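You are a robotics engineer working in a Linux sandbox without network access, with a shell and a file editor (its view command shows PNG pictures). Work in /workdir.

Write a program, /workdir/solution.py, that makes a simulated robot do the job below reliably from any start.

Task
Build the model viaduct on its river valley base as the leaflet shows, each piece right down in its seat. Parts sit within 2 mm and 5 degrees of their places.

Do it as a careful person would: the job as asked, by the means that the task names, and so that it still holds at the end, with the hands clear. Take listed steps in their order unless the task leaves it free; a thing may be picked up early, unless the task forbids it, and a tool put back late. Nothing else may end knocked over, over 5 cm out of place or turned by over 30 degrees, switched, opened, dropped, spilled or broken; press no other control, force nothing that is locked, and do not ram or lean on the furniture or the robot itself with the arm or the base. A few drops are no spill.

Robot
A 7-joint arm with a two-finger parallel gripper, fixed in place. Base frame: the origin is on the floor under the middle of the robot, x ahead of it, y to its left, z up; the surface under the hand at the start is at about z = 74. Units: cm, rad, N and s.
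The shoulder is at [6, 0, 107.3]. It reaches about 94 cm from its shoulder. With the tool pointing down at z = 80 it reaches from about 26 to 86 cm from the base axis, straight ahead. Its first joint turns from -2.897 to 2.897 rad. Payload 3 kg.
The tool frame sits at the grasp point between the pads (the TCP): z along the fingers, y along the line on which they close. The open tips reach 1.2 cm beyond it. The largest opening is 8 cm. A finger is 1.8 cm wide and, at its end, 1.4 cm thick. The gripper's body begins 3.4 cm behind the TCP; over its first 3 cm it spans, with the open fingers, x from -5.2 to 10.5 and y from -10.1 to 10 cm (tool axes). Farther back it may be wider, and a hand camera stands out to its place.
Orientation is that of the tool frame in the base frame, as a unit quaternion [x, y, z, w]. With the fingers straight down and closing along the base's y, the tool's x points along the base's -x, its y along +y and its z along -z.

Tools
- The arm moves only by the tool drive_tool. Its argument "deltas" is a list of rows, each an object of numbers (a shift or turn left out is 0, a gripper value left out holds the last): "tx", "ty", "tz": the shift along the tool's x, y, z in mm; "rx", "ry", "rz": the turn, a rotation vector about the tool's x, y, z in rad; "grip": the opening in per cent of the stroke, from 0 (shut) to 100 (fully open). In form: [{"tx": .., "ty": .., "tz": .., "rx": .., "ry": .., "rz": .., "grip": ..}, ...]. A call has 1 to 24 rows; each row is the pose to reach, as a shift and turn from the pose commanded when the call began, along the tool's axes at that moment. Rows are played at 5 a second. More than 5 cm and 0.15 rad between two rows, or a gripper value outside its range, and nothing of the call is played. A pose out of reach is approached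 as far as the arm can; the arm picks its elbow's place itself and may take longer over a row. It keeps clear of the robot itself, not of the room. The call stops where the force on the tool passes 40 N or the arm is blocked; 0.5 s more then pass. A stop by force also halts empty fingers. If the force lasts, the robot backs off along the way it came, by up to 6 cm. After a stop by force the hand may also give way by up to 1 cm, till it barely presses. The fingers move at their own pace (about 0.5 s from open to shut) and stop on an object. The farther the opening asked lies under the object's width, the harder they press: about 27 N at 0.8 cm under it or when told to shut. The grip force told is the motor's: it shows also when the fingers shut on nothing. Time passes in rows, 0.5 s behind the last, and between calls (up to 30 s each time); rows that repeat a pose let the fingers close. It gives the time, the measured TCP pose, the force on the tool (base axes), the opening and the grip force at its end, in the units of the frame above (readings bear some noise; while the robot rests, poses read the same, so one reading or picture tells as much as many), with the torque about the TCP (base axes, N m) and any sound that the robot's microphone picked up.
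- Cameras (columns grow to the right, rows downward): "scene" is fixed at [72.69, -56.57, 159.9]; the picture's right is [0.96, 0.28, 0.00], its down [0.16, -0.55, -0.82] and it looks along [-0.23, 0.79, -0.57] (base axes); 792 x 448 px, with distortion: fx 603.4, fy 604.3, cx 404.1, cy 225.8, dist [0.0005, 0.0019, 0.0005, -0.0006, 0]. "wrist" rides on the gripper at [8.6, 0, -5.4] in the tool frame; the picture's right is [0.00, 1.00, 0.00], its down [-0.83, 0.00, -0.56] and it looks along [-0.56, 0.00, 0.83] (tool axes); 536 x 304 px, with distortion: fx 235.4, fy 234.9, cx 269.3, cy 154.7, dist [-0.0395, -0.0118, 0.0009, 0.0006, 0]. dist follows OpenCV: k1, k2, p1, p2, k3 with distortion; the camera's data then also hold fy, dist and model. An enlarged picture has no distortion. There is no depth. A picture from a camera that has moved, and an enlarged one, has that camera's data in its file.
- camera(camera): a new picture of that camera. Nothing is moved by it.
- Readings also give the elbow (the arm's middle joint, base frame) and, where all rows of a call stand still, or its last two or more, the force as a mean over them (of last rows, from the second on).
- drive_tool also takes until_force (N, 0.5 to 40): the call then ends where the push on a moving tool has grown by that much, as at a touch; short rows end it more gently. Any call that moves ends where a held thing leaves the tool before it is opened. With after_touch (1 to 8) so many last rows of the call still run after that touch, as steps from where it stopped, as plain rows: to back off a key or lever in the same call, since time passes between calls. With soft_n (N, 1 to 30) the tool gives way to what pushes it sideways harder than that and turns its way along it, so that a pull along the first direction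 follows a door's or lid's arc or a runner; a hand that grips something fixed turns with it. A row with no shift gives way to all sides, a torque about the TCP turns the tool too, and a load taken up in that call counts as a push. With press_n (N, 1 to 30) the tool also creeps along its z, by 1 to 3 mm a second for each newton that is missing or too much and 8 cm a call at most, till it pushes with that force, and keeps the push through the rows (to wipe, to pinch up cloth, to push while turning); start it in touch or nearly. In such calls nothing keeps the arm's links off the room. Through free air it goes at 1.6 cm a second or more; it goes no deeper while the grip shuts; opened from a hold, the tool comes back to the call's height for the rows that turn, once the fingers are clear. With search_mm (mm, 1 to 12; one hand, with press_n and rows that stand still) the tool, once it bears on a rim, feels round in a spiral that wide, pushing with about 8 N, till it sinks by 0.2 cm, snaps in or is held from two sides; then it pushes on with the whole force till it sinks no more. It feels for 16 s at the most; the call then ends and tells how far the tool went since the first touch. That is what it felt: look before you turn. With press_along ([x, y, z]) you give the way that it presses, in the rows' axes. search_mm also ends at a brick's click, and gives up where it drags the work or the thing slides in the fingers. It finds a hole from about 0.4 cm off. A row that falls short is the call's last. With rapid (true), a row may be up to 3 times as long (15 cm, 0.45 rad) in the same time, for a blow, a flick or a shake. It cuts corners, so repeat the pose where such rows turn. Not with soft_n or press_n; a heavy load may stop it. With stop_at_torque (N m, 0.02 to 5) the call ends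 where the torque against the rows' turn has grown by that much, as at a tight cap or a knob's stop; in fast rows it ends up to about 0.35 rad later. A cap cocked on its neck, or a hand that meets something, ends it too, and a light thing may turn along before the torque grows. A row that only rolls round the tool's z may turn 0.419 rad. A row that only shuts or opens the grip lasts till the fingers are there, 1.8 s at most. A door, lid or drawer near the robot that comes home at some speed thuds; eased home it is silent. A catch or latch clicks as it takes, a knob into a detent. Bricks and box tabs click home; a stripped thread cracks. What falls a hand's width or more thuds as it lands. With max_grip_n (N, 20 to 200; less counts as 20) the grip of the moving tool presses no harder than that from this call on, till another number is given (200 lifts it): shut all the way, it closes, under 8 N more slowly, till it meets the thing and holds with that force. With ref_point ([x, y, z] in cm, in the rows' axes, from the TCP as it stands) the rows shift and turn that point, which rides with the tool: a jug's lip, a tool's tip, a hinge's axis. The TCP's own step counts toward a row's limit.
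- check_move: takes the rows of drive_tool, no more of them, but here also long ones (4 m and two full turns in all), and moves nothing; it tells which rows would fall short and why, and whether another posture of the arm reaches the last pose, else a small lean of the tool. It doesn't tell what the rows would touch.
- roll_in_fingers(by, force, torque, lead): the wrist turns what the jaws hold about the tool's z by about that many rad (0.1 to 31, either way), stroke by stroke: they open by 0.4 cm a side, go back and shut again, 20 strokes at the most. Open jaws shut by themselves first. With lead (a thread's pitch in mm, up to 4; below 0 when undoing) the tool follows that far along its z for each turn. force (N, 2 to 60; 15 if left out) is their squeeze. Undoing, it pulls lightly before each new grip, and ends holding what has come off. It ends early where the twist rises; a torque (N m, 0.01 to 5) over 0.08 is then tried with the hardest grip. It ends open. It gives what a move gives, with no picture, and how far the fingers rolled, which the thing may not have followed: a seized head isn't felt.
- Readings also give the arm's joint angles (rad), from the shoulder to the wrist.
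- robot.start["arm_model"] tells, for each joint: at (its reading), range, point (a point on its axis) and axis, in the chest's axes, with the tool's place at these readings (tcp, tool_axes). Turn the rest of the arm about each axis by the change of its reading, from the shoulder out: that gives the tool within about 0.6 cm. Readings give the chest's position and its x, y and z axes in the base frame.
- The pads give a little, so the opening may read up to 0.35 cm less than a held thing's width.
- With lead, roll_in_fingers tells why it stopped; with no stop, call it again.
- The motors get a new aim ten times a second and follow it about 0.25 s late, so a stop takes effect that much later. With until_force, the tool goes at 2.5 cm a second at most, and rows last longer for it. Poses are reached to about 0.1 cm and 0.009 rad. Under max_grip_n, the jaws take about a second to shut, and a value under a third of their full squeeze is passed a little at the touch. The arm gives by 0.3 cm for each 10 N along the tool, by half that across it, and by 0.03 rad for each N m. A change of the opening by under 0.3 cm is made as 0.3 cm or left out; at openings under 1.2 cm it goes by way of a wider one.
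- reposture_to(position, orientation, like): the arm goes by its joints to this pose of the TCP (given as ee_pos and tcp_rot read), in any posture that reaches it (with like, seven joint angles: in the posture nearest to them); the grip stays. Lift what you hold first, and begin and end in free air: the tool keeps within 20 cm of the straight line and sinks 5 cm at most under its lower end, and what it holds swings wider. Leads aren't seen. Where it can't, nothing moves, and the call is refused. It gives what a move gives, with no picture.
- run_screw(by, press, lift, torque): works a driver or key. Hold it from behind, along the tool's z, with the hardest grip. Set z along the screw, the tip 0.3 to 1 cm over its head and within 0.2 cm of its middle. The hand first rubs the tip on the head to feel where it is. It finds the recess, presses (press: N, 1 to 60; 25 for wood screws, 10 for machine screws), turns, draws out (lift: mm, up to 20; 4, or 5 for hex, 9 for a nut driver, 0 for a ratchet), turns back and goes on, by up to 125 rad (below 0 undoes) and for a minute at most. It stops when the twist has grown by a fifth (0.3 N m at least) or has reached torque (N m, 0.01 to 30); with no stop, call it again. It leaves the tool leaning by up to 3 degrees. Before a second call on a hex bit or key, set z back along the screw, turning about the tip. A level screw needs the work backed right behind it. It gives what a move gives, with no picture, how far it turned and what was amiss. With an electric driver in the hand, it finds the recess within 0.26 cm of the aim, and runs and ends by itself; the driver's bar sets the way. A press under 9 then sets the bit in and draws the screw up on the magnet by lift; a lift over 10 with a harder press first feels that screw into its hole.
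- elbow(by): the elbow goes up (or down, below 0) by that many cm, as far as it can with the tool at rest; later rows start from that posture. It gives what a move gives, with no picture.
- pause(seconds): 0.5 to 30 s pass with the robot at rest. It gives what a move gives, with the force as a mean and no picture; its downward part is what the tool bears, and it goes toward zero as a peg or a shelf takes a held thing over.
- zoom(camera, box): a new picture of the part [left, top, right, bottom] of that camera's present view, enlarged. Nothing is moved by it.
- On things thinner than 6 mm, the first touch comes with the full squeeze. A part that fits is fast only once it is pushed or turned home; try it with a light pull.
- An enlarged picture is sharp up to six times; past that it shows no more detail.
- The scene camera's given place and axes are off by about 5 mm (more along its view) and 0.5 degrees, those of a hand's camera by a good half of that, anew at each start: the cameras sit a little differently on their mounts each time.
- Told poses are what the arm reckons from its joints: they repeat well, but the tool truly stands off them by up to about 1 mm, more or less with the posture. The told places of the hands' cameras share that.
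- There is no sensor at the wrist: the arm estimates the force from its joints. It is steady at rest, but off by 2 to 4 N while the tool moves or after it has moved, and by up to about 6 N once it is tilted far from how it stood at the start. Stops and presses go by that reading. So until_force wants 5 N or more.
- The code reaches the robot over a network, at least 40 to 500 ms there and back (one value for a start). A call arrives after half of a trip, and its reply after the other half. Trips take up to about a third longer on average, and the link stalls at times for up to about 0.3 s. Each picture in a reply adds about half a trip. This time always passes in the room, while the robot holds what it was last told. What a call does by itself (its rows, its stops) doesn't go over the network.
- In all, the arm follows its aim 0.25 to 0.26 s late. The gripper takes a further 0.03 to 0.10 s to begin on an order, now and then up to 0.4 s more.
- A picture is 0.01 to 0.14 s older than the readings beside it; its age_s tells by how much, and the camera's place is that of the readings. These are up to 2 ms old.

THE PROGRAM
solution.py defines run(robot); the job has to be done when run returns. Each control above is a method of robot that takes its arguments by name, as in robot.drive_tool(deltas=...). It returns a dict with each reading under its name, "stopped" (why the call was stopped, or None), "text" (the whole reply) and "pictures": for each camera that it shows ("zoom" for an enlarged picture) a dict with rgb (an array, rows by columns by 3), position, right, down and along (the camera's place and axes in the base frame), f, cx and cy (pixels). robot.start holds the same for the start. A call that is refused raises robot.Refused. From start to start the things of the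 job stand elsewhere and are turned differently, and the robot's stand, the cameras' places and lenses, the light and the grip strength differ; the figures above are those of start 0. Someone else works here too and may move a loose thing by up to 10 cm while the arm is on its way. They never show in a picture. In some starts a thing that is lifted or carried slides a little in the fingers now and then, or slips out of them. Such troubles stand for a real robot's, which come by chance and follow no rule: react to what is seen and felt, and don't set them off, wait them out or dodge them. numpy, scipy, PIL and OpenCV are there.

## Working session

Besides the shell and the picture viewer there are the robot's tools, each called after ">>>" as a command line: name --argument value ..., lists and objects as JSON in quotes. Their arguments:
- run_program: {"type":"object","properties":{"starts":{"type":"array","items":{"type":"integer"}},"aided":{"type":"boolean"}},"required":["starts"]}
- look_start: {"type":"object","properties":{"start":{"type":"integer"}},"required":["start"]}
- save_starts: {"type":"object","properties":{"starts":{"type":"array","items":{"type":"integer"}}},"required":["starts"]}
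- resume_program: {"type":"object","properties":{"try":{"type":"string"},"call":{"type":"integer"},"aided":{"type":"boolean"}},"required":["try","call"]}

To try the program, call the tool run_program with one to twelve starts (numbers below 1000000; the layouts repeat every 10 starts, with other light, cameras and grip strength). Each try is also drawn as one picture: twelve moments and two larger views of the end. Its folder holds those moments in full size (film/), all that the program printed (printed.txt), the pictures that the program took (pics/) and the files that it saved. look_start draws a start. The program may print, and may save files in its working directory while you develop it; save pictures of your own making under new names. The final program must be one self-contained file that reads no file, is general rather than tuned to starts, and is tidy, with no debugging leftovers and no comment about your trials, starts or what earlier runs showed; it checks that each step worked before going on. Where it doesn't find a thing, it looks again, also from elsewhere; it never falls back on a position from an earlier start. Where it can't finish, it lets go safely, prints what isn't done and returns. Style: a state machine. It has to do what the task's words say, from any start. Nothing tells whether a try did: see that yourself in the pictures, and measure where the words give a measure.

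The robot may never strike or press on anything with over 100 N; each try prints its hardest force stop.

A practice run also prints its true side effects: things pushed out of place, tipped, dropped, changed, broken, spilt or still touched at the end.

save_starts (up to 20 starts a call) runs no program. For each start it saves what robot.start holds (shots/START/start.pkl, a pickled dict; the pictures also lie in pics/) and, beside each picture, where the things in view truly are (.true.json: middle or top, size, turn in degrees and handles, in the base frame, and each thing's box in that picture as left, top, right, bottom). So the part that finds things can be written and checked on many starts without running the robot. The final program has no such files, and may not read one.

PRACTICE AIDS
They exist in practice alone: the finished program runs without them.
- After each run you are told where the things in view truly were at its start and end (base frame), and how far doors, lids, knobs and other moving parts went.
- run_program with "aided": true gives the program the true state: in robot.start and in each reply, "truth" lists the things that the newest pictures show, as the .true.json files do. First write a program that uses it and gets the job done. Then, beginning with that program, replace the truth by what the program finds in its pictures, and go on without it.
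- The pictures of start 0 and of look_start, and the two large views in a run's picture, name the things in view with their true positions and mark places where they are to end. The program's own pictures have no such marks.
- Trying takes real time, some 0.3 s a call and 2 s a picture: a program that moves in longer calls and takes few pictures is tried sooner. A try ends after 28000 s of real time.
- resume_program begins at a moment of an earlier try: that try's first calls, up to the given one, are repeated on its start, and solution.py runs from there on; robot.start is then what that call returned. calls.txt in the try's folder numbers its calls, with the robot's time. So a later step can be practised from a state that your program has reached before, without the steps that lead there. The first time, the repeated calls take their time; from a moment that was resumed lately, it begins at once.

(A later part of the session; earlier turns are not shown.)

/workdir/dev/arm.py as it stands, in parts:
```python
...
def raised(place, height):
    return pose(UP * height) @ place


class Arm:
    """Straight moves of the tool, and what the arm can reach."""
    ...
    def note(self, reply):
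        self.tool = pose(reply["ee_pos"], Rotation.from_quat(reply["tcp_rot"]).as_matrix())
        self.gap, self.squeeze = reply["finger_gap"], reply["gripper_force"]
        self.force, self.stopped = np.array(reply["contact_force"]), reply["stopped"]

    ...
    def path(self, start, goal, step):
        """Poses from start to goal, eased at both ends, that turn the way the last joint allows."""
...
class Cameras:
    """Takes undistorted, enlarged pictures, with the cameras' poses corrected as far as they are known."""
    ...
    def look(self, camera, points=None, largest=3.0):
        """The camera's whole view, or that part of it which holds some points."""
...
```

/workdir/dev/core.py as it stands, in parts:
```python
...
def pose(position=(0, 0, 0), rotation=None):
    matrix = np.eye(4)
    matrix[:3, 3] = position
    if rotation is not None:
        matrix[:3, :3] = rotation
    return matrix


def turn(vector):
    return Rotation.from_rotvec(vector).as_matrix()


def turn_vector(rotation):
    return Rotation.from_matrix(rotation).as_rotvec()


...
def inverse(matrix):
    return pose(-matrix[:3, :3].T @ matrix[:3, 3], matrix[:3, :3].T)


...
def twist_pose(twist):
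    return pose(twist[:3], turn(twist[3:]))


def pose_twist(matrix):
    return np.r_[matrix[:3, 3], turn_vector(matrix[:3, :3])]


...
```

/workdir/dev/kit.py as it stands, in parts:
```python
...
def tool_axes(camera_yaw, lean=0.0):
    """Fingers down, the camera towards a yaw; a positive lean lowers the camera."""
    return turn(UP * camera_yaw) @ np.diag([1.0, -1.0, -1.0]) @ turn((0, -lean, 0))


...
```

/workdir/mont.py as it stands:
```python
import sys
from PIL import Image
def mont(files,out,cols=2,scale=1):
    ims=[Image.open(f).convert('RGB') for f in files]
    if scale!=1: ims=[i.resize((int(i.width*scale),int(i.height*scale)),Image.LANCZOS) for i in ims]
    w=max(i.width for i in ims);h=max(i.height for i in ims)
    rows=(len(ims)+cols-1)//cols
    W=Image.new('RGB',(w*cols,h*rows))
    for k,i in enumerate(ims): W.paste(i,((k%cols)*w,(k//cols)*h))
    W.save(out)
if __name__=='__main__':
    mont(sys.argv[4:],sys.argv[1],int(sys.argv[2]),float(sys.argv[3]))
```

```bash
cd /workdir; grep -v search runs/008_start6/log.txt | sed -n '10,200p' | cut -c1-200
```

```text
   L001 base q=0.66 d=[-0.44 0.20 -0.02] r=[-0.0 -0.0 -0.4] (0.1s)
   calibrate [0.018 -0.106 -0.092] [0.0013 -0.0024 -0.0009] rise -0.068 (0.1s)
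   calibrate [0.050 -0.141 -0.084] [0.0004 -0.0034 -0.0013] rise 0.001 (0.7s)
SELECT  [built 0, clock 27, real 66, call 14] 
APPROACH  [built 0, clock 27, real 67, call 14] pier footing step 0 at [49.86 24.82 74.51] lean 0 open [5.0 4.4]
   #15 drive n=21  -> [49.99 24.79 97.83] yaw-136.8 lean0.0 F[0.2 0.7 -0.2] gap8.00/0 J[0.2 -0.0 0.3 2.3 0.0 0.8 -0.2]  
   #16 drive n=11  -> [49.83 24.83 80.52] yaw-137.1 lean0.2 F[0.6 0.4 0.1] gap4.99/0 J[0.3 0.4 0.2 2.4 -0.2 0.4 -0.1]  
   L004 pier footing q=0.72 d=[0.02 -0.03 0.02] r=[0.0 0.0 -0.1] (0.0s)
GRASP  [built 0, clock 65, real 94, call 17] 
   #18 drive n=2  -> [49.92 24.68 80.54] yaw-137.2 lean0.2 F[0.4 0.7 0.0] gap4.99/0 J[0.3 0.4 0.2 2.4 -0.2 0.4 -0.1]  
   #19 drive n=13 {'until_force': 8} -> [49.87 24.84 76.12] yaw-137.2 lean0.2 F[-0.7 0.4 -0.6] gap4.99/0 J[0.3 0.5 0.2 2.3 -0.3 0.3 -0.0]  
   #20 drive n=2  -> [49.92 24.75 76.13] yaw-137.2 lean0.3 F[-0.6 0.4 0.1] gap4.99/0 J[0.3 0.5 0.2 2.3 -0.3 0.3 -0.1]  
   #21 drive n=4  -> [49.92 24.75 76.12] yaw-137.2 lean0.3 F[-0.6 0.1 0.2] gap3.15/45 J[0.3 0.5 0.2 2.3 -0.3 0.3 -0.1]  
CARRY  [built 0, clock 72, real 102, call 21] 
   #22 drive n=5  -> [49.85 24.78 77.58] yaw-137.2 lean0.3 F[-1.0 0.8 -1.1] gap3.15/46 J[0.3 0.5 0.2 2.3 -0.2 0.3 -0.1]  
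   #23 drive n=20  -> [41.99 64.44 82.33] yaw-131.8 lean0.2 F[-1.3 -1.9 -2.0] gap3.15/46 J[0.9 0.9 0.3 1.3 -0.3 0.9 0.4]  
   #24 drive n=2  -> [41.87 64.44 81.38] yaw-131.3 lean0.2 F[-0.2 -0.2 -0.7] gap3.15/45 J[0.9 0.9 0.3 1.3 -0.3 0.9 0.4]  
ALIGN  [built 0, clock 80, real 116, call 24] 
   L005 pier footing q=0.60 d=[-0.01 -0.08 0.03] r=[-0.1 -0.2 -0.1] (0.0s)
   L006 base q=0.73 d=[-0.02 -0.03 -0.04] r=[0.1 -0.0 0.1] (0.1s)
   #27 drive n=4 {'until_force': 8} -> [41.84 64.43 80.54] yaw-131.3 lean0.5 F[-0.2 -0.3 0.0] gap3.15/45 J[0.9 1.0 0.3 1.3 -0.3 0.9 0.3]  
   #28 drive n=12 {'until_force': 8} -> [41.83 64.41 78.05] yaw-131.3 lean0.6 F[-0.9 0.5 0.2] gap3.15/46 J[0.9 1.0 0.3 1.3 -0.3 0.9 0.4]  
   L007 pier footing q=0.51 d=[-0.01 -0.00 0.00] r=[0.1 0.1 0.1] (0.0s)
   L008 base q=0.67 d=[0.02 -0.00 -0.07] r=[0.1 -0.1 -0.0] (0.1s)
   #31 drive n=2 {'until_force': 8} -> [41.93 64.44 78.15] yaw-131.3 lean0.5 F[-0.9 0.8 0.3] gap3.15/45 J[0.9 1.0 0.3 1.3 -0.3 0.9 0.3]  
INSERT  [built 0, clock 87, real 131, call 31] 
   #32 drive n=24 {'until_force': 14.0} -> [41.88 64.45 76.91] yaw-131.4 lean0.5 F[-1.1 -0.5 2.3] gap3.15/45 J[0.9 1.0 0.3 1.3 -0.3 0.8 0.4] STOP stopped in row 22: the force on the tool changed by as
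      TEXT clock: 92.1 | ee_pos: [41.88, 64.45, 76.91] | tcp_rot: [-0.411, 0.911, 0.004, -0.001] | contact_force: [-1.1, -0.5, 2.3] | wrist_torque: [-0.02, -0.01, 0.07] | finger_gap: 3.15 | gripper_fo
RELEASE  [built 0, clock 92, real 140, call 32] 
   #33 drive n=4  -> [41.77 64.48 76.92] yaw-131.4 lean0.5 F[-0.5 0.0 0.9] gap4.45/0 J[0.9 1.0 0.3 1.3 -0.3 0.8 0.4]  
   #34 drive n=7  -> [41.76 64.49 81.26] yaw-131.4 lean0.5 F[0.0 0.9 -0.4] gap4.45/0 J[0.9 0.9 0.3 1.3 -0.3 0.9 0.4]  
VERIFY  [built 0, clock 96, real 144, call 34] 
   L009 base q=0.72 d=[-0.03 -0.01 -0.06] r=[0.1 -0.1 0.0] (0.1s)
   L010 pier footing q=0.64 d=[-0.03 -0.01 0.00] r=[-0.2 -0.2 -0.2] (0.0s)
SELECT  [built 1, clock 96, real 146, call 36] 
APPROACH  [built 1, clock 96, real 147, call 36] pier footing step 1 at [54.07 20.27 74.51] lean 0 open [4.4 4.4]
   #37 drive n=21  -> [54.15 20.29 84.44] yaw-137.0 lean0.5 F[-2.1 0.5 0.3] gap4.45/0 J[0.2 0.3 0.2 2.3 -0.1 0.5 -0.2]  
   #38 drive n=3  -> [54.08 20.33 80.79] yaw-137.0 lean0.3 F[-0.2 -1.0 1.6] gap4.45/0 J[0.2 0.4 0.2 2.3 -0.2 0.4 -0.2]  
   L011 pier footing q=0.71 d=[0.03 -0.06 0.03] r=[0.0 -0.0 -0.2] (0.0s)
GRASP  [built 1, clock 103, real 154, call 39] 
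   #40 drive n=2  -> [54.14 20.18 80.84] yaw-136.9 lean0.3 F[0.4 -0.4 0.6] gap4.45/0 J[0.2 0.4 0.2 2.3 -0.2 0.4 -0.2]  
   #41 drive n=14 {'until_force': 8} -> [54.06 20.18 76.10] yaw-137.5 lean0.2 F[-0.1 0.3 1.7] gap4.45/0 J[0.2 0.5 0.1 2.3 -0.2 0.3 -0.2]  
   #42 drive n=2  -> [54.16 20.25 76.15] yaw-136.9 lean0.4 F[-0.4 0.6 1.7] gap4.45/0 J[0.2 0.5 0.1 2.3 -0.2 0.4 -0.2]  
   #43 drive n=4  -> [54.16 20.23 76.15] yaw-136.9 lean0.5 F[-0.2 0.3 1.9] gap3.14/45 J[0.2 0.5 0.1 2.3 -0.2 0.4 -0.2]  
CARRY  [built 1, clock 110, real 163, call 43] 
   #44 drive n=5  -> [54.10 20.20 77.67] yaw-136.9 lean0.5 F[0.9 0.1 -0.5] gap3.14/45 J[0.2 0.5 0.2 2.3 -0.2 0.4 -0.2]  
   #45 drive n=21  -> [50.09 57.37 88.21] yaw-131.1 lean0.3 F[-0.1 0.9 -1.2] gap3.15/45 J[0.7 0.8 0.3 1.4 -0.3 1.0 0.2]  
   #46 drive n=5  -> [50.11 57.36 81.48] yaw-131.1 lean0.3 F[0.1 0.5 0.0] gap3.15/45 J[0.7 0.9 0.3 1.4 -0.3 0.9 0.2]  
ALIGN  [built 1, clock 118, real 180, call 46] 
   L012 pier footing q=0.65 d=[-0.05 -0.06 0.02] r=[-0.0 0.1 -0.1] (0.0s)
   L013 base q=0.72 d=[0.00 0.03 -0.04] r=[0.1 -0.0 -0.1] (0.1s)
   #49 drive n=4 {'until_force': 8} -> [49.96 57.27 80.50] yaw-131.6 lean0.8 F[-0.6 1.2 0.4] gap3.15/45 J[0.7 0.9 0.3 1.4 -0.3 0.9 0.2]  
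   #50 drive n=12 {'until_force': 8} -> [49.95 57.41 78.18] yaw-131.2 lean0.5 F[0.4 -0.5 1.2] gap3.15/45 J[0.7 1.0 0.3 1.4 -0.3 0.8 0.2]  
   L014 pier footing q=0.57 d=[-0.00 -0.00 -0.00] r=[0.2 0.1 -0.0] (0.0s)
   L015 base q=0.73 d=[-0.02 -0.01 -0.06] r=[0.1 -0.0 0.1] (0.1s)
   #53 drive n=2 {'until_force': 8} -> [49.97 57.32 78.16] yaw-131.2 lean0.5 F[0.1 0.0 1.4] gap3.15/45 J[0.7 1.0 0.3 1.4 -0.3 0.8 0.2]  
INSERT  [built 1, clock 125, real 195, call 53] 
   #54 drive n=23 {'until_force': 14.0} -> [50.03 57.30 76.94] yaw-131.2 lean0.4 F[-0.5 0.3 1.1] gap3.15/45 J[0.7 1.0 0.3 1.4 -0.3 0.8 0.2] STOP stopped in row 22: the force on the tool changed by as 
      TEXT clock: 130.4 | ee_pos: [50.03, 57.3, 76.94] | tcp_rot: [-0.413, 0.911, 0.002, -0.003] | contact_force: [-0.5, 0.3, 1.1] | wrist_torque: [-0.21, 0.05, 0.08] | finger_gap: 3.15 | gripper_forc
RELEASE  [built 1, clock 130, real 203, call 54] 
   #55 drive n=4  -> [50.03 57.30 76.94] yaw-131.2 lean0.4 F[0.0 0.6 0.2] gap4.45/0 J[0.7 1.0 0.3 1.4 -0.3 0.8 0.2]  
   #56 drive n=7  -> [49.97 57.23 81.25] yaw-131.2 lean0.4 F[-0.9 1.2 -0.7] gap4.45/0 J[0.7 0.9 0.3 1.4 -0.3 0.9 0.2]  
VERIFY  [built 1, clock 134, real 208, call 56] 
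   L016 base q=0.71 d=[0.00 -0.00 -0.04] r=[0.1 -0.0 -0.0] (0.1s)
   L017 pier footing q=0.67 d=[-0.00 -0.00 0.01] r=[-0.2 -0.0 0.1] (0.0s)
SELECT  [built 2, clock 134, real 210, call 58] 
APPROACH  [built 2, clock 134, real 210, call 58] pier step 2 at [58.79 30.33 74.50] lean 0 open [4.3 4.3]
   #59 drive n=17  -> [58.85 30.36 89.47] yaw-137.0 lean0.3 F[0.3 0.0 0.5] gap4.45/0 J[0.3 0.4 0.3 2.0 -0.1 0.8 -0.1]  
   #60 drive n=5  -> [58.75 30.28 83.56] yaw-137.5 lean0.1 F[-0.7 -0.5 1.4] gap4.45/0 J[0.3 0.5 0.2 2.0 -0.2 0.6 -0.1]  
   L018 pier q=0.50 d=[0.02 0.00 -0.01] r=[0.1 -0.0 0.1] (0.0s)
GRASP  [built 2, clock 141, real 217, call 61] 
   #62 drive n=2  -> [58.84 30.28 83.60] yaw-137.0 lean0.5 F[-1.1 0.3 0.8] gap4.45/0 J[0.3 0.5 0.2 2.0 -0.2 0.6 -0.1]  
   #63 drive n=15 {'until_force': 8} -> [58.82 30.39 78.37] yaw-136.9 lean0.0 F[0.0 0.0 0.5] gap4.45/0 J[0.3 0.6 0.2 2.0 -0.2 0.5 -0.1]  
   #64 drive n=2  -> [58.81 30.32 78.38] yaw-137.4 lean0.3 F[0.6 -1.1 0.3] gap4.45/0 J[0.3 0.6 0.2 2.0 -0.2 0.5 -0.1]  
   #65 drive n=4  -> [58.81 30.31 78.39] yaw-137.4 lean0.3 F[0.0 -1.5 0.0] gap2.46/45 J[0.3 0.6 0.2 2.0 -0.2 0.5 -0.1]  
CARRY  [built 2, clock 148, real 225, call 65] 
   #66 drive n=5  -> [58.81 30.35 79.87] yaw-137.4 lean0.3 F[0.4 0.5 -1.3] gap2.46/45 J[0.3 0.6 0.2 2.0 -0.2 0.6 -0.1]  
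   #67 drive n=21  -> [41.90 64.34 88.22] yaw-131.9 lean0.5 F[-0.6 0.5 -0.2] gap2.46/45 J[0.8 0.8 0.3 1.4 -0.3 1.0 0.4]  
   #68 drive n=4  -> [41.86 64.42 83.80] yaw-131.3 lean0.1 F[-0.1 0.0 0.6] gap2.46/45 J[0.8 0.9 0.3 1.3 -0.3 0.9 0.4]  
ALIGN  [built 2, clock 156, real 240, call 68] 
   L019 pier q=0.42 d=[-0.01 -0.04 -0.02] r=[0.0 0.0 -0.1] (0.1s)
   L020 pier q=0.32 d=[0.10 -0.05 0.02] r=[0.7 -3.5 0.9] (0.1s)
   #71 drive n=2  -> [41.85 64.42 83.80] yaw-131.3 lean0.1 F[-0.2 0.0 0.6] gap2.46/45 J[0.8 0.9 0.3 1.3 -0.3 0.9 0.4]  
!! SETBACK the pier cannot be brought to its seat
ALIGN  [built 2, clock 158, real 244, call 71] 
   L021 pier q=0.42 d=[-0.01 -0.04 -0.02] r=[-0.0 0.0 -0.0] (0.1s)
   L022 pier q=0.31 d=[0.05 -0.05 0.09] r=[0.5 -3.0 0.6] (0.1s)
   #74 drive n=2  -> [41.85 64.42 83.80] yaw-131.3 lean0.1 F[-0.1 -0.1 0.5] gap2.46/45 J[0.8 0.9 0.3 1.3 -0.3 0.9 0.4]  
!! SETBACK the pier cannot be brought to its seat
ALIGN  [built 2, clock 160, real 248, call 74] 
   L023 pier q=0.42 d=[-0.01 -0.04 -0.02] r=[-0.0 0.0 -0.1] (0.0s)
   L024 pier q=0.31 d=[0.05 -0.06 0.09] r=[0.5 -3.0 0.6] (0.1s)
   #77 drive n=2  -> [41.85 64.42 83.80] yaw-131.3 lean0.1 F[-0.2 0.1 0.6] gap2.46/45 J[0.8 0.9 0.3 1.3 -0.3 0.9 0.4]  
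!! SETBACK the pier cannot be brought to its seat
ALIGN  [built 2, clock 162, real 252, call 77] 
   L025 pier q=0.42 d=[-0.01 -0.04 -0.02] r=[-0.0 0.0 -0.0] (0.1s)
   L026 pier q=0.31 d=[0.05 -0.06 0.09] r=[0.5 -3.0 0.6] (0.1s)
   #80 drive n=2  -> [41.85 64.42 83.80] yaw-131.3 lean0.1 F[-0.2 0.0 0.5] gap2.46/45 J[0.8 0.9 0.3 1.3 -0.3 0.9 0.4]  
!! SETBACK the pier cannot be brought to its seat
GIVE_UP  [built 2, clock 163, real 256, call 80] 
```

```bash
cd /workdir/runs/008_start6/dbg; python3 /workdir/mont.py /tmp/o.jpg 1 1.5 007.jpg 008.jpg 019.jpg 010.jpg
```

```text
(no output)
```

View /tmp/o.jpg

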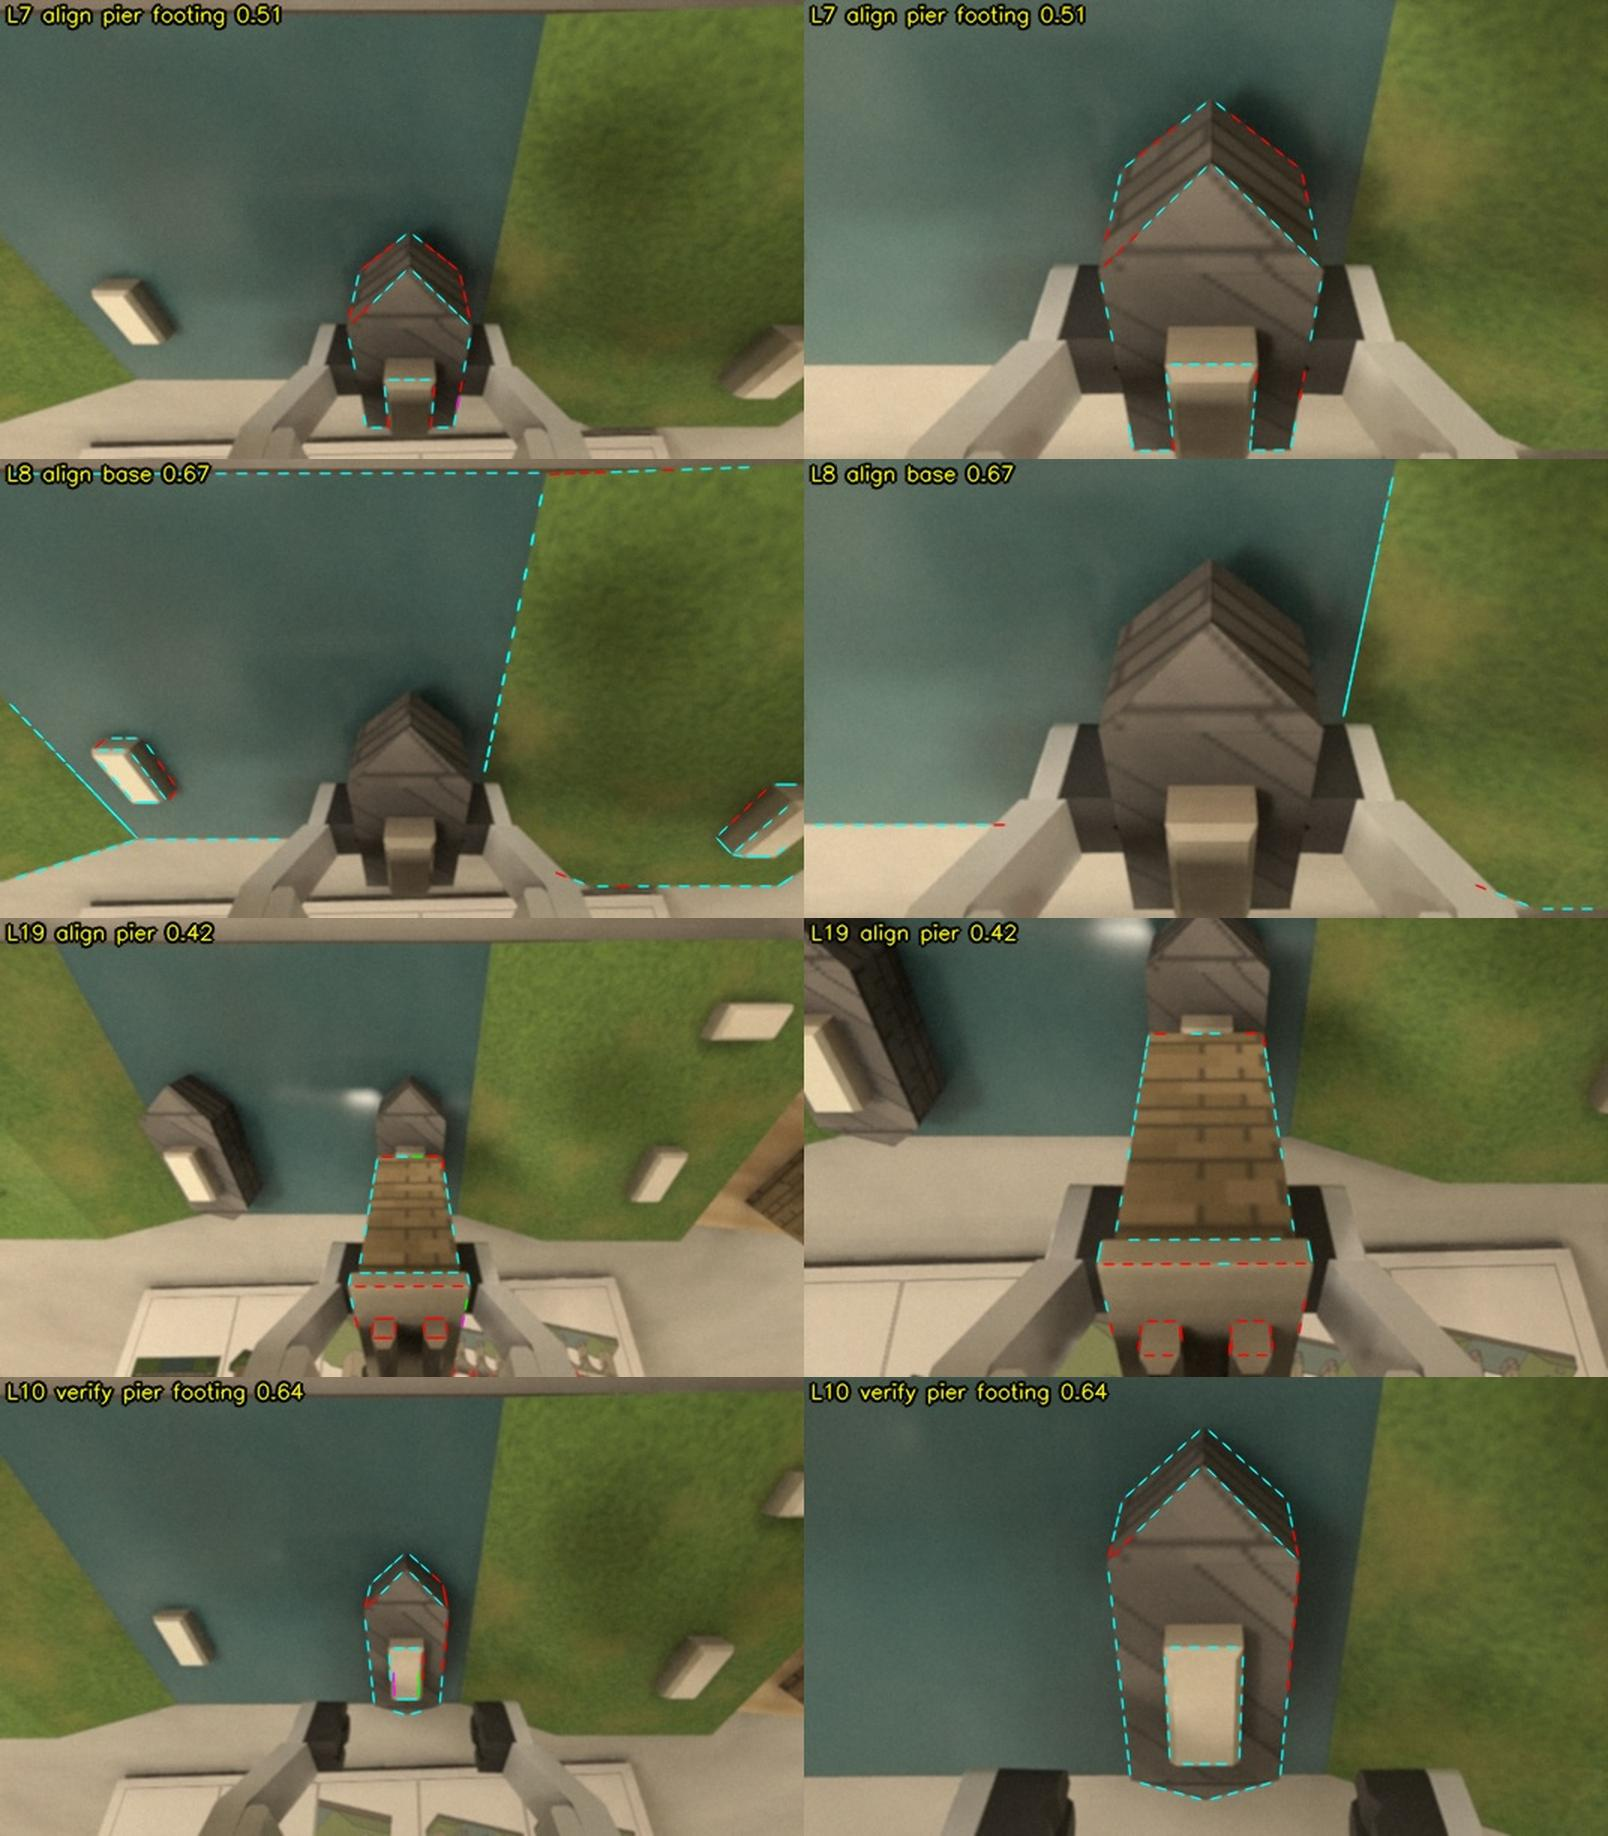

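```bash
cd /workdir; cat dev/core.py dev/sight.py dev/kit.py dev/arm.py > solution.py; cat >> solution.py <<'EOF'

def run(robot):
    import time
    arm=Arm(robot); cmd=[arm.tool.copy()]; out=open('log.txt','w')
    def go(tag,goal,step=3.0,hold=1,**o):
        poses=arm.path(cmd[0],goal,step); poses+=[poses[-1]]*hold
        for k in range(0,len(poses),24):
            rows=[dict(zip(("tx","ty","tz","rx","ry","rz"),(pose_twist(inverse(cmd[0])@p)*(10,10,10,1,1,1)).tolist())) for p in poses[k:k+24]]
            t=time.time(); r=robot.drive_tool(deltas=rows,**o); cmd[0]=poses[k:k+24][-1]
        arm.note(r)
        print('%-8s n=%2d e=%s r=%s clock %.1f real %.1f'%(tag,len(poses),np.round(arm.tool[:3,3]-cmd[0][:3,3],2),np.round(1000*turn_vector(arm.tool[:3,:3]@cmd[0][:3,:3].T)),r['clock'],time.time()-t),r['stopped'] or '',file=out,flush=True)
    for x,y,yaw in ((46,60,-41),(36,68,-131)):
        P=pose((x,y,96),tool_axes(np.radians(yaw)))
        go('far',P,4.5)
        go('hold',P)
        go('down3',raised(P,-3),2)
        go('down.5',raised(P,-3.5),.3)
        go('down.5',raised(P,-4),.3)
        go('down1',raised(P,-5),.12,until_force=14)
        Q=raised(P,-5)
        for d in ((.05,0,0),(.05,0,0),(.05,0,0),(-.05,0,0),(-.05,0,0),(-.05,0,0),(0,.1,0),(0,-.1,0),(0,.1,-.2),(0,-.1,-.2)):
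            Q=pose(d)@Q; go(str(d).replace(' ',''),Q,hold=0)
        go('down1',raised(Q,-1),.12,until_force=14)
        go('up2',raised(Q,1),1,hold=0)
        go('down2',raised(Q,-1),1,hold=0)
        go('up2',raised(Q,1),1,hold=0)
        go('down2',raised(Q,-1),1,hold=0)
        Q=raised(Q,-1)
        for a in (.004,.004,.004,-.004,-.004,-.004):
            Q=Q@pose(rotation=turn((0,0,a))); go('rz%.3f'%a,Q,hold=0)
        for a in (.004,.004,.004,-.004,-.004,-.004):
            Q=Q@pose(rotation=turn((0,a,0))); go('ry%.3f'%a,Q,hold=0)
EOF
```

```text
(no output)
```

>>> run_program --starts '[6,16]'

```text
start 6: the program ran to its end; ended at 81 s after 67 calls; force stops 0; side effects: none; picture: runs/009_start6/film.png
truly, at the start (base frame, cm): river valley base middle [44.6, 59.4, 76.2], turned -41.0 degrees; pier footing middle [49.9, 24.9, 76.1], turned -47.0 degrees; viaduct pier middle [58.8, 30.4, 77.6], turned -47.0 degrees; viaduct abutment middle [65.6, 37.8, 81.9], turned -47.0 degrees; pier footing middle [54.1, 20.3, 76.1], turned -47.0 degrees; viaduct pier middle [64.3, 24.5, 77.6], turned -47.0 degrees; viaduct abutment middle [71.9, 31.1, 81.9], turned -47.0 degrees; viaduct arch middle [6.7, 72.3, 77.9], turned -50.0 degrees; viaduct arch middle [14.6, 79.0, 77.9], turned -50.0 degrees; viaduct arch middle [22.6, 85.8, 77.9], turned -50.0 degrees; ballasted track middle [29.0, 43.1, 75.2], turned -45.0 degrees; brick parapet middle [22.8, 56.7, 76.0], turned -45.0 degrees; brick parapet middle [32.7, 46.8, 76.0], turned -45.0 degrees; brick parapet middle [42.6, 36.9, 76.0], turned -45.0 degrees; brick parapet middle [25.3, 59.3, 76.0], turned -45.0 degrees; brick parapet middle [35.2, 49.4, 76.0], turned -45.0 degrees
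truly, at the end (base frame, cm): river valley base middle [44.6, 59.4, 76.2], turned -41.0 degrees; pier footing middle [49.9, 24.9, 76.1], turned -47.0 degrees; viaduct pier middle [58.8, 30.4, 77.6], turned -47.0 degrees; viaduct abutment middle [65.6, 37.8, 81.9], turned -47.0 degrees; pier footing middle [54.1, 20.3, 76.1], turned -47.0 degrees; viaduct pier middle [64.3, 24.5, 77.6], turned -47.0 degrees; viaduct abutment middle [71.9, 31.1, 81.9], turned -47.0 degrees; viaduct arch middle [6.7, 72.3, 77.9], turned -50.0 degrees; viaduct arch middle [14.6, 79.0, 77.9], turned -50.0 degrees; viaduct arch middle [22.6, 85.8, 77.9], turned -50.0 degrees; ballasted track middle [29.0, 43.1, 75.2], turned -45.0 degrees; brick parapet middle [22.8, 56.7, 76.0], turned -45.0 degrees; brick parapet middle [32.7, 46.8, 76.0], turned -45.0 degrees; brick parapet middle [42.6, 36.9, 76.0], turned -45.0 degrees; brick parapet middle [25.3, 59.3, 76.0], turned -45.0 degrees; brick parapet middle [35.2, 49.4, 76.0], turned -45.0 degrees

start 16: the program ran to its end; ended at 99 s after 67 calls; force stops 0; side effects: none; picture: runs/009_start16/film.png
truly, at the start (base frame, cm): river valley base middle [44.6, 59.4, 76.2], turned -41.0 degrees; pier footing middle [49.9, 24.9, 76.1], turned -47.0 degrees; viaduct pier middle [58.8, 30.4, 77.6], turned -47.0 degrees; viaduct abutment middle [65.6, 37.8, 81.9], turned -47.0 degrees; pier footing middle [54.1, 20.3, 76.1], turned -47.0 degrees; viaduct pier middle [64.3, 24.5, 77.6], turned -47.0 degrees; viaduct abutment middle [71.9, 31.1, 81.9], turned -47.0 degrees; viaduct arch middle [6.7, 72.3, 77.9], turned -50.0 degrees; viaduct arch middle [14.6, 79.0, 77.9], turned -50.0 degrees; viaduct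 arch middle [22.6, 85.8, 77.9], turned -50.0 degrees; ballasted track middle [29.0, 43.1, 75.2], turned -45.0 degrees; brick parapet middle [22.8, 56.7, 76.0], turned -45.0 degrees; brick parapet middle [32.7, 46.8, 76.0], turned -45.0 degrees; brick parapet middle [42.6, 36.9, 76.0], turned -45.0 degrees; brick parapet middle [25.3, 59.3, 76.0], turned -45.0 degrees; brick parapet middle [35.2, 49.4, 76.0], turned -45.0 degrees
truly, at the end (base frame, cm): river valley base middle [44.6, 59.4, 76.2], turned -41.0 degrees; pier footing middle [49.9, 24.9, 76.1], turned -47.0 degrees; viaduct pier middle [58.8, 30.4, 77.6], turned -47.0 degrees; viaduct abutment middle [65.6, 37.8, 81.9], turned -47.0 degrees; pier footing middle [54.1, 20.3, 76.1], turned -47.0 degrees; viaduct pier middle [64.3, 24.5, 77.6], turned -47.0 degrees; viaduct abutment middle [71.9, 31.1, 81.9], turned -47.0 degrees; viaduct arch middle [6.7, 72.3, 77.9], turned -50.0 degrees; viaduct arch middle [14.6, 79.0, 77.9], turned -50.0 degrees; viaduct arch middle [22.6, 85.8, 77.9], turned -50.0 degrees; ballasted track middle [29.0, 43.1, 75.2], turned -45.0 degrees; brick parapet middle [22.8, 56.7, 76.0], turned -45.0 degrees; brick parapet middle [32.7, 46.8, 76.0], turned -45.0 degrees; brick parapet middle [42.6, 36.9, 76.0], turned -45.0 degrees; brick parapet middle [25.3, 59.3, 76.0], turned -45.0 degrees; brick parapet middle [35.2, 49.4, 76.0], turned -45.0 degrees
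```

```bash
cd /workdir; ls -la --time-style=full-iso runs/009*/ runs/010*/ | grep -E "log.txt|solution|printed"; paste <(cut -c1-85 runs/009*/log.txt) <(cut -c18-70 runs/010*/log.txt)
```

```text
-rw-r--r--  1 agent agent    4767 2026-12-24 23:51:24.878824484 +0000 log.txt
-rw-r--r--  1 agent agent       0 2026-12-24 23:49:43.926844351 +0000 printed.txt
-rw-r--r--  1 agent agent   44439 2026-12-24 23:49:43.409338002 +0000 solution.py
-rw-r--r--  1 agent agent    4794 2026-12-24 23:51:11.778799695 +0000 log.txt
-rw-r--r--  1 agent agent       0 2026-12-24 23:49:43.635923649 +0000 printed.txt
-rw-r--r--  1 agent agent   44439 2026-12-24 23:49:43.134913728 +0000 solution.py
far      n=26 e=[-0.02  0.    0.01] r=[ 4. -1. -6.] clock 6.8 real 2.1 	
hold     n= 2 e=[ 0.   -0.01  0.  ] r=[ 4. -1. -6.] clock 8.2 real 1.2 	
down3    n= 3 e=[-0.02  0.   -0.02] r=[ 2. -1.  2.] clock 9.7 real 1.2 	
down.5   n= 4 e=[-0.03  0.   -0.01] r=[ 2. -1.  2.] clock 11.4 real 1.4 	
down.5   n= 4 e=[-0.02 -0.03  0.  ] r=[-0. -0.  2.] clock 13.1 real 2.4 	
down1    n=12 e=[-0.03  0.04  0.06] r=[ 2. -1.  2.] clock 16.5 real 2.8 	
(0.05,0,0) n= 1 e=[0.03 0.   0.05] r=[ 2. -1.  2.] clock 17.6 real 2.1 	
(0.05,0,0) n= 1 e=[-0.04  0.    0.05] r=[ 2. -1.  2.] clock 18.7 real 0.9 	
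(0.05,0,0) n= 1 e=[ 0.02 -0.02  0.07] r=[ 2. -1.  2.] clock 19.8 real 0.9 	
(-0.05,0,0) n= 1 e=[ 0.07 -0.02  0.07] r=[ 2. -1.  2.] clock 21.0 real 1.0 	
(-0.05,0,0) n= 1 e=[ 0.03  0.03 -0.04] r=[ 2. -1.  2.] clock 22.1 real 0.9 	
(-0.05,0,0) n= 1 e=[ 0.08  0.03 -0.04] r=[ 2. -1.  2.] clock 23.2 real 1.8 	
(0,0.1,0) n= 1 e=[-0.04  0.04  0.  ] r=[-0. -0.  2.] clock 24.3 real 1.0 	
(0,-0.1,0) n= 1 e=[0.01 0.04 0.05] r=[ 2. -1.  2.] clock 25.5 real 1.0 	
(0,0.1,-0.2) n= 1 e=[ 0.02  0.05 -0.04] r=[-0. -0.  2.] clock 26.6 real 0.9 	
(0,-0.1,-0.2) n= 1 e=[0.   0.05 0.  ] r=[ 2. -1.  2.] clock 27.7 real 1.2 	
down1    n=12 e=[-0.03  0.06 -0.01] r=[ 2. -1.  2.] clock 31.1 real 3.7 	
up2      n= 3 e=[ 0.04  0.01 -0.02] r=[-0. -0.  2.] clock 32.6 real 1.3 	
down2    n= 3 e=[0.02 0.04 0.  ] r=[ 2. -1.  2.] clock 34.1 real 1.3 	
up2      n= 3 e=[0.01 0.04 0.  ] r=[ 2. -1.  2.] clock 35.7 real 2.3 	
down2    n= 3 e=[0.03 0.03 0.01] r=[ 2. -1.  2.] clock 37.2 real 1.2 	
rz0.004  n= 1 e=[0.03 0.03 0.03] r=[ 2. -1. -2.] clock 38.3 real 1.1 	
rz0.004  n= 1 e=[0.03 0.02 0.02] r=[ 2. -1.  2.] clock 39.5 real 0.9 	
rz0.004  n= 1 e=[0.03 0.03 0.02] r=[ 2. -1. -3.] clock 40.6 real 1.9 	
rz-0.004 n= 1 e=[0.03 0.03 0.03] r=[ 2. -1.  2.] clock 41.7 real 1.0 	
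rz-0.004 n= 1 e=[0.03 0.02 0.02] r=[ 2. -1. -2.] clock 42.8 real 1.2 	
rz-0.004 n= 1 e=[0.03 0.02 0.03] r=[ 2. -1. -6.] clock 43.9 real 1.1 	
ry0.004  n= 1 e=[0.03 0.03 0.03] r=[ 5.  2. -6.] clock 45.0 real 0.9 	
ry0.004  n= 1 e=[0.02 0.03 0.03] r=[ 4. -2.  3.] clock 46.2 real 2.0 	
ry0.004  n= 1 e=[0.02 0.03 0.03] r=[7. 1. 3.] clock 47.3 real 0.9 	
ry-0.004 n= 1 e=[0.02 0.03 0.03] r=[ 4. -2.  3.] clock 48.4 real 0.8 	
ry-0.004 n= 1 e=[0.02 0.03 0.03] r=[ 2. -5.  3.] clock 49.5 real 0.9 	
ry-0.004 n= 1 e=[0.04 0.02 0.03] r=[ 2. -1.  4.] clock 50.7 real 0.9 	
far      n=17 e=[0.   0.02 0.03] r=[ 3. -3.  3.] clock 55.0 real 4.4 	
hold     n= 2 e=[0.01 0.01 0.02] r=[ 3. -3.  3.] clock 56.3 real 1.4 	
down3    n= 3 e=[ 0.02  0.01 -0.07] r=[ 3. -3.  3.] clock 57.8 real 2.3 	
down.5   n= 4 e=[ 0.03  0.02 -0.03] r=[ 3. -3.  3.] clock 59.5 real 1.3 	
down.5   n= 4 e=[ 0.02  0.04 -0.02] r=[ 3. -3.  3.] clock 61.2 real 1.5 	
down1    n=12 e=[ 0.    0.05 -0.02] r=[ 3. -3.  3.] clock 64.5 real 2.7 	
(0.05,0,0) n= 1 e=[-0.05  0.05  0.  ] r=[ 3. -3.  3.] clock 65.7 real 1.9 	
(0.05,0,0) n= 1 e=[0.02 0.01 0.  ] r=[ 3. -3.  3.] clock 66.8 real 1.0 	
(0.05,0,0) n= 1 e=[-0.04  0.01 -0.01] r=[ 3. -3.  3.] clock 68.0 real 1.0 	
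(-0.05,0,0) n= 1 e=[ 0.01  0.01 -0.01] r=[ 3. -3.  3.] clock 69.1 real 1.0 	
(-0.05,0,0) n= 1 e=[ 0.06  0.01 -0.01] r=[ 3. -3.  3.] clock 70.2 real 1.2 	
(-0.05,0,0) n= 1 e=[0.   0.06 0.  ] r=[ 3. -3.  3.] clock 71.3 real 2.0 	
(0,0.1,0) n= 1 e=[ 0.01 -0.05  0.  ] r=[ 3. -3.  3.] clock 72.4 real 1.0 	
(0,-0.1,0) n= 1 e=[0.01 0.05 0.  ] r=[ 3. -3.  3.] clock 73.6 real 1.0 	
(0,0.1,-0.2) n= 1 e=[ 0.03 -0.05 -0.04] r=[ 3. -3.  3.] clock 74.7 real 1.1 	
(0,-0.1,-0.2) n= 1 e=[ 0.03  0.06 -0.05] r=[ 3. -3.  3.] clock 75.8 real 1.0 	
down1    n=12 e=[0.01 0.   0.  ] r=[ 3. -3.  3.] clock 79.1 real 3.5 	
up2      n= 3 e=[ 0.    0.02 -0.02] r=[ 3. -3.  3.] clock 80.7 real 1.4 	
down2    n= 3 e=[-0.03  0.03 -0.03] r=[ 3. -3.  3.] clock 82.2 real 1.3 	
up2      n= 3 e=[-0.03  0.02  0.  ] r=[ 3. -3.  3.] clock 83.8 real 2.4 	
down2    n= 3 e=[0.01 0.02 0.01] r=[ 3. -3.  3.] clock 85.2 real 1.3 	
rz0.004  n= 1 e=[0.01 0.02 0.04] r=[ 3. -3. -2.] clock 86.4 real 1.1 	
rz0.004  n= 1 e=[0.01 0.02 0.03] r=[ 3. -3.  2.] clock 87.5 real 1.3 	
rz0.004  n= 1 e=[0.01 0.02 0.03] r=[ 3. -3. -3.] clock 88.6 real 1.8 	
rz-0.004 n= 1 e=[0.01 0.02 0.04] r=[ 3. -3. -7.] clock 89.8 real 1.0 	
rz-0.004 n= 1 e=[0.02 0.02 0.04] r=[ 4. -5. -2.] clock 90.9 real 1.0 	
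rz-0.004 n= 1 e=[0.01 0.02 0.04] r=[ 4. -5. -6.] clock 92.0 real 1.0 	
ry0.004  n= 1 e=[ 0.01  0.03 -0.01] r=[-1. -2.  3.] clock 93.2 real 1.0 	
ry0.004  n= 1 e=[ 0.    0.03 -0.01] r=[ 2. -5.  3.] clock 94.3 real 1.7 	
ry0.004  n= 1 e=[ 0.02  0.03 -0.01] r=[-0.  3.  3.] clock 95.5 real 1.0 	
ry-0.004 n= 1 e=[-0.03  0.05  0.01] r=[ 2. -5.  3.] clock 96.7 real 1.0 	
ry-0.004 n= 1 e=[ 0.04  0.03 -0.03] r=[-3.  1.  3.] clock 97.8 real 0.9 	
ry-0.004 n= 1 e=[0.05 0.02 0.01] r=[2. 1. 3.] clock 98.9 real 0.9 	
far      n=26 e=[ 0.03 -0.08  0.  ] r=[-1.  3.  1.] clock 6.5 real 2.0 	
hold     n= 2 e=[ 0.03 -0.08  0.02] r=[-1.  3.  1.] clock 7.5 real 0.8 	
down3    n= 3 e=[0.   0.01 0.06] r=[1. 4. 1.] clock 8.8 real 1.0 	
down.5   n= 4 e=[0.01 0.   0.04] r=[-1.  3.  1.] clock 10.3 real 1.2 	
down.5   n= 4 e=[0.05 0.02 0.05] r=[-1.  3.  1.] clock 11.7 real 1.2 	
down1    n=12 e=[ 0.02 -0.01  0.04] r=[-1.  3.  1.] clock 14.8 real 3.2 	
(0.05,0,0) n= 1 e=[-0.03  0.    0.06] r=[-1.  3.  1.] clock 15.6 real 0.7 	
(0.05,0,0) n= 1 e=[ 0.03 -0.02  0.06] r=[1. 4. 1.] clock 16.5 real 1.1 	
(0.05,0,0) n= 1 e=[-0.02 -0.01  0.06] r=[-1.  3.  1.] clock 17.4 real 0.8 	
(-0.05,0,0) n= 1 e=[ 0.03 -0.01  0.07] r=[-1.  3.  1.] clock 18.2 real 1.8 	
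(-0.05,0,0) n= 1 e=[0.01 0.   0.05] r=[-1.  3.  1.] clock 19.1 real 0.8 	
(-0.05,0,0) n= 1 e=[-0.03 -0.01  0.05] r=[-1.  3.  1.] clock 19.9 real 0.8 	
(0,0.1,0) n= 1 e=[-0.03  0.01  0.04] r=[-1.  3.  1.] clock 20.8 real 0.8 	
(0,-0.1,0) n= 1 e=[-0.02 -0.01  0.04] r=[1. 4. 1.] clock 21.6 real 1.0 	
(0,0.1,-0.2) n= 1 e=[-0.02 -0.01  0.04] r=[-1.  3.  1.] clock 22.5 real 1.0 	
(0,-0.1,-0.2) n= 1 e=[-0.03 -0.02  0.04] r=[-1.  3.  1.] clock 23.4 real 1.8 	
down1    n=12 e=[0.03 0.02 0.1 ] r=[-1.  3.  1.] clock 26.4 real 2.8 	
up2      n= 3 e=[-0.04  0.01  0.  ] r=[1. 4. 1.] clock 27.7 real 1.1 	
down2    n= 3 e=[0.   0.   0.05] r=[-1.  3.  1.] clock 29.0 real 2.3 	
up2      n= 3 e=[-0.04  0.01  0.08] r=[1. 4. 1.] clock 30.2 real 1.1 	
down2    n= 3 e=[ 0.03 -0.01  0.03] r=[-1.  3.  1.] clock 31.5 real 1.1 	
rz0.004  n= 1 e=[ 0.03 -0.01  0.05] r=[-1.  3.  5.] clock 32.4 real 0.9 	
rz0.004  n= 1 e=[ 0.02 -0.01  0.05] r=[-1.  3. -2.] clock 33.2 real 0.8 	
rz0.004  n= 1 e=[ 0.03 -0.01  0.05] r=[-1.  3.  4.] clock 34.1 real 1.8 	
rz-0.004 n= 1 e=[ 0.03 -0.01  0.05] r=[-1.  3. -0.] clock 35.0 real 0.8 	
rz-0.004 n= 1 e=[ 0.03 -0.01  0.05] r=[-1.  3. -4.] clock 35.8 real 0.7 	
rz-0.004 n= 1 e=[ 0.03 -0.01  0.05] r=[1. 2. 1.] clock 36.6 real 0.7 	
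ry0.004  n= 1 e=[ 0.03 -0.01  0.05] r=[3. 5. 1.] clock 37.5 real 0.9 	
ry0.004  n= 1 e=[ 0.02 -0.01  0.06] r=[6. 2. 1.] clock 38.4 real 0.8 	
ry0.004  n= 1 e=[ 0.01 -0.01  0.03] r=[-1.  4.  1.] clock 39.2 real 1.7 	
ry-0.004 n= 1 e=[ 0.02 -0.01  0.05] r=[-4. -1.  1.] clock 40.1 real 0.8 	
ry-0.004 n= 1 e=[ 0.03 -0.02  0.06] r=[ 2. -3.  1.] clock 41.0 real 1.0 	
ry-0.004 n= 1 e=[ 0.03 -0.02  0.05] r=[1. 2. 1.] clock 41.8 real 0.8 	
far      n=17 e=[0.03 0.03 0.03] r=[-3.  1.  1.] clock 45.9 real 4.0 	
hold     n= 2 e=[0.04 0.02 0.04] r=[-3.  1.  1.] clock 47.0 real 1.8 	
down3    n= 3 e=[ 0.02 -0.01  0.03] r=[-3.  1.  1.] clock 48.2 real 1.4 	
down.5   n= 4 e=[-0.01  0.    0.  ] r=[-3.  1.  1.] clock 49.7 real 1.1 	
down.5   n= 4 e=[ 0.03 -0.01  0.03] r=[-3.  1.  1.] clock 51.2 real 1.3 	
down1    n=12 e=[0.03 0.01 0.05] r=[-3.  1.  1.] clock 54.2 real 3.2 	
(0.05,0,0) n= 1 e=[-0.02  0.01  0.06] r=[-3.  1.  1.] clock 55.1 real 0.8 	
(0.05,0,0) n= 1 e=[0.03 0.04 0.07] r=[-3.  1.  1.] clock 56.0 real 0.7 	
(0.05,0,0) n= 1 e=[-0.03  0.04  0.06] r=[-3.  1.  1.] clock 56.9 real 0.9 	
(-0.05,0,0) n= 1 e=[0.02 0.04 0.06] r=[-3.  1.  1.] clock 57.7 real 1.8 	
(-0.05,0,0) n= 1 e=[-0.03  0.03  0.04] r=[-3.  1.  1.] clock 58.6 real 0.9 	
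(-0.05,0,0) n= 1 e=[0.03 0.03 0.06] r=[-3.  1.  1.] clock 59.5 real 0.7 	
(0,0.1,0) n= 1 e=[0.02 0.03 0.08] r=[-3.  1.  1.] clock 60.3 real 0.8 	
(0,-0.1,0) n= 1 e=[0.03 0.01 0.02] r=[-3.  1.  1.] clock 61.2 real 0.8 	
(0,0.1,-0.2) n= 1 e=[ 0.03 -0.01  0.04] r=[-3.  1.  1.] clock 62.1 real 0.8 	
(0,-0.1,-0.2) n= 1 e=[0.03 0.   0.03] r=[-3.  1.  1.] clock 62.9 real 1.6 	
down1    n=12 e=[ 0.   -0.01  0.05] r=[-3.  1.  1.] clock 66.0 real 2.4 	
up2      n= 3 e=[ 0.03 -0.01  0.  ] r=[-3.  1.  1.] clock 67.2 real 1.2 	
down2    n= 3 e=[ 0.02 -0.01  0.03] r=[-3.  1.  1.] clock 68.5 real 2.0 	
up2      n= 3 e=[ 0.   -0.05  0.04] r=[-3.  1.  1.] clock 69.7 real 1.3 	
down2    n= 3 e=[ 0.   -0.03  0.02] r=[-3.  1.  1.] clock 71.0 real 1.1 	
rz0.004  n= 1 e=[ 0.01 -0.04  0.05] r=[-3.  1. -4.] clock 71.8 real 0.8 	
rz0.004  n= 1 e=[ 0.   -0.03  0.05] r=[-3.  1.  0.] clock 72.7 real 0.9 	
rz0.004  n= 1 e=[ 0.01 -0.04  0.05] r=[-3.  1.  4.] clock 73.5 real 1.7 	
rz-0.004 n= 1 e=[ 0.01 -0.04  0.05] r=[-3.  1.  0.] clock 74.4 real 0.8 	
rz-0.004 n= 1 e=[ 0.01 -0.04  0.05] r=[-3.  1. -4.] clock 75.3 real 0.8 	
rz-0.004 n= 1 e=[ 0.01 -0.04  0.05] r=[-4.  0.  2.] clock 76.1 real 0.8 	
ry0.004  n= 1 e=[ 0.   -0.04  0.04] r=[-1. -2.  2.] clock 77.0 real 0.8 	
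ry0.004  n= 1 e=[ 0.01 -0.04  0.05] r=[ 2. -5.  2.] clock 77.8 real 0.8 	
ry0.004  n= 1 e=[ 0.03 -0.02  0.06] r=[-2.  2.  1.] clock 78.7 real 2.0 	
ry-0.004 n= 1 e=[ 0.01 -0.04  0.02] r=[4. 5. 1.] clock 79.6 real 0.8 	
ry-0.004 n= 1 e=[ 0.01 -0.04  0.06] r=[ 0. -2.  2.] clock 80.5 real 0.7 	
ry-0.004 n= 1 e=[ 0.01 -0.04  0.05] r=[-3.  1.  2.] clock 81.3 real 0.8 	ls: cannot access 'runs/010*/': No such file or directory
cut: 'runs/010*/log.txt': No such file or directory
```

```bash
cd /workdir; cat dev/core.py dev/sight.py dev/kit.py dev/arm.py > solution.py; cat >> solution.py <<'EOF'

def run(robot):
    import time
    arm=Arm(robot); cams=Cameras(robot,arm); cmd=[arm.tool.copy()]; out=open('log.txt','w')
    def go(tag,poses,look=True):
        for k in range(0,len(poses),24):
            rows=[dict(zip(("tx","ty","tz","rx","ry","rz"),(pose_twist(inverse(cmd[0])@p)*(10,10,10,1,1,1)).tolist())) for p in poses[k:k+24]]
            r=robot.drive_tool(deltas=rows); cmd[0]=poses[k:k+24][-1]
        arm.note(r)
        if look:
            cams.look('wrist'); e=pose_twist(inverse(cmd[0])@arm.tool); a=pose_twist(inverse(P)@arm.tool)
            print('%-8s e=%s r=%s   at %s %s'%(tag,np.round(e[:3],2),np.round(1000*e[3:],1),np.round(a[:3],2),np.round(1000*a[3:],1)),file=out,flush=True)
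    P=pose((46,60,93),tool_axes(np.radians(-41)))
    go('far',arm.path(cmd[0],P,4.5))
    T=lambda *t:twist_pose(np.array(t,float))
    for k in range(7):
        Q=P@T(0,0,0,0,0,.002*k); go('rz same',[Q@T(0,0,0,0,0,.04),Q])
    for k in range(7):
        Q=P@T(0,0,0,0,0,.002*k); go('',[Q@T(0,0,0,0,0,.04)],False); go('rz two',[Q])
    for k in range(8):
        Q=P@T(.025*k,0,0,0,0,0); go('x same',[Q@T(0,0,-.5,0,0,0),Q])
    for k in range(8):
        Q=P@T(.025*k,0,0,0,0,0); go('',[Q@T(-.5,0,0,0,0,0)],False); go('x two',[Q])
    for k in range(8):
        Q=P@T(0,0,.3*k,0,0,0); go('z',[Q])
EOF
```

```text
(no output)
```

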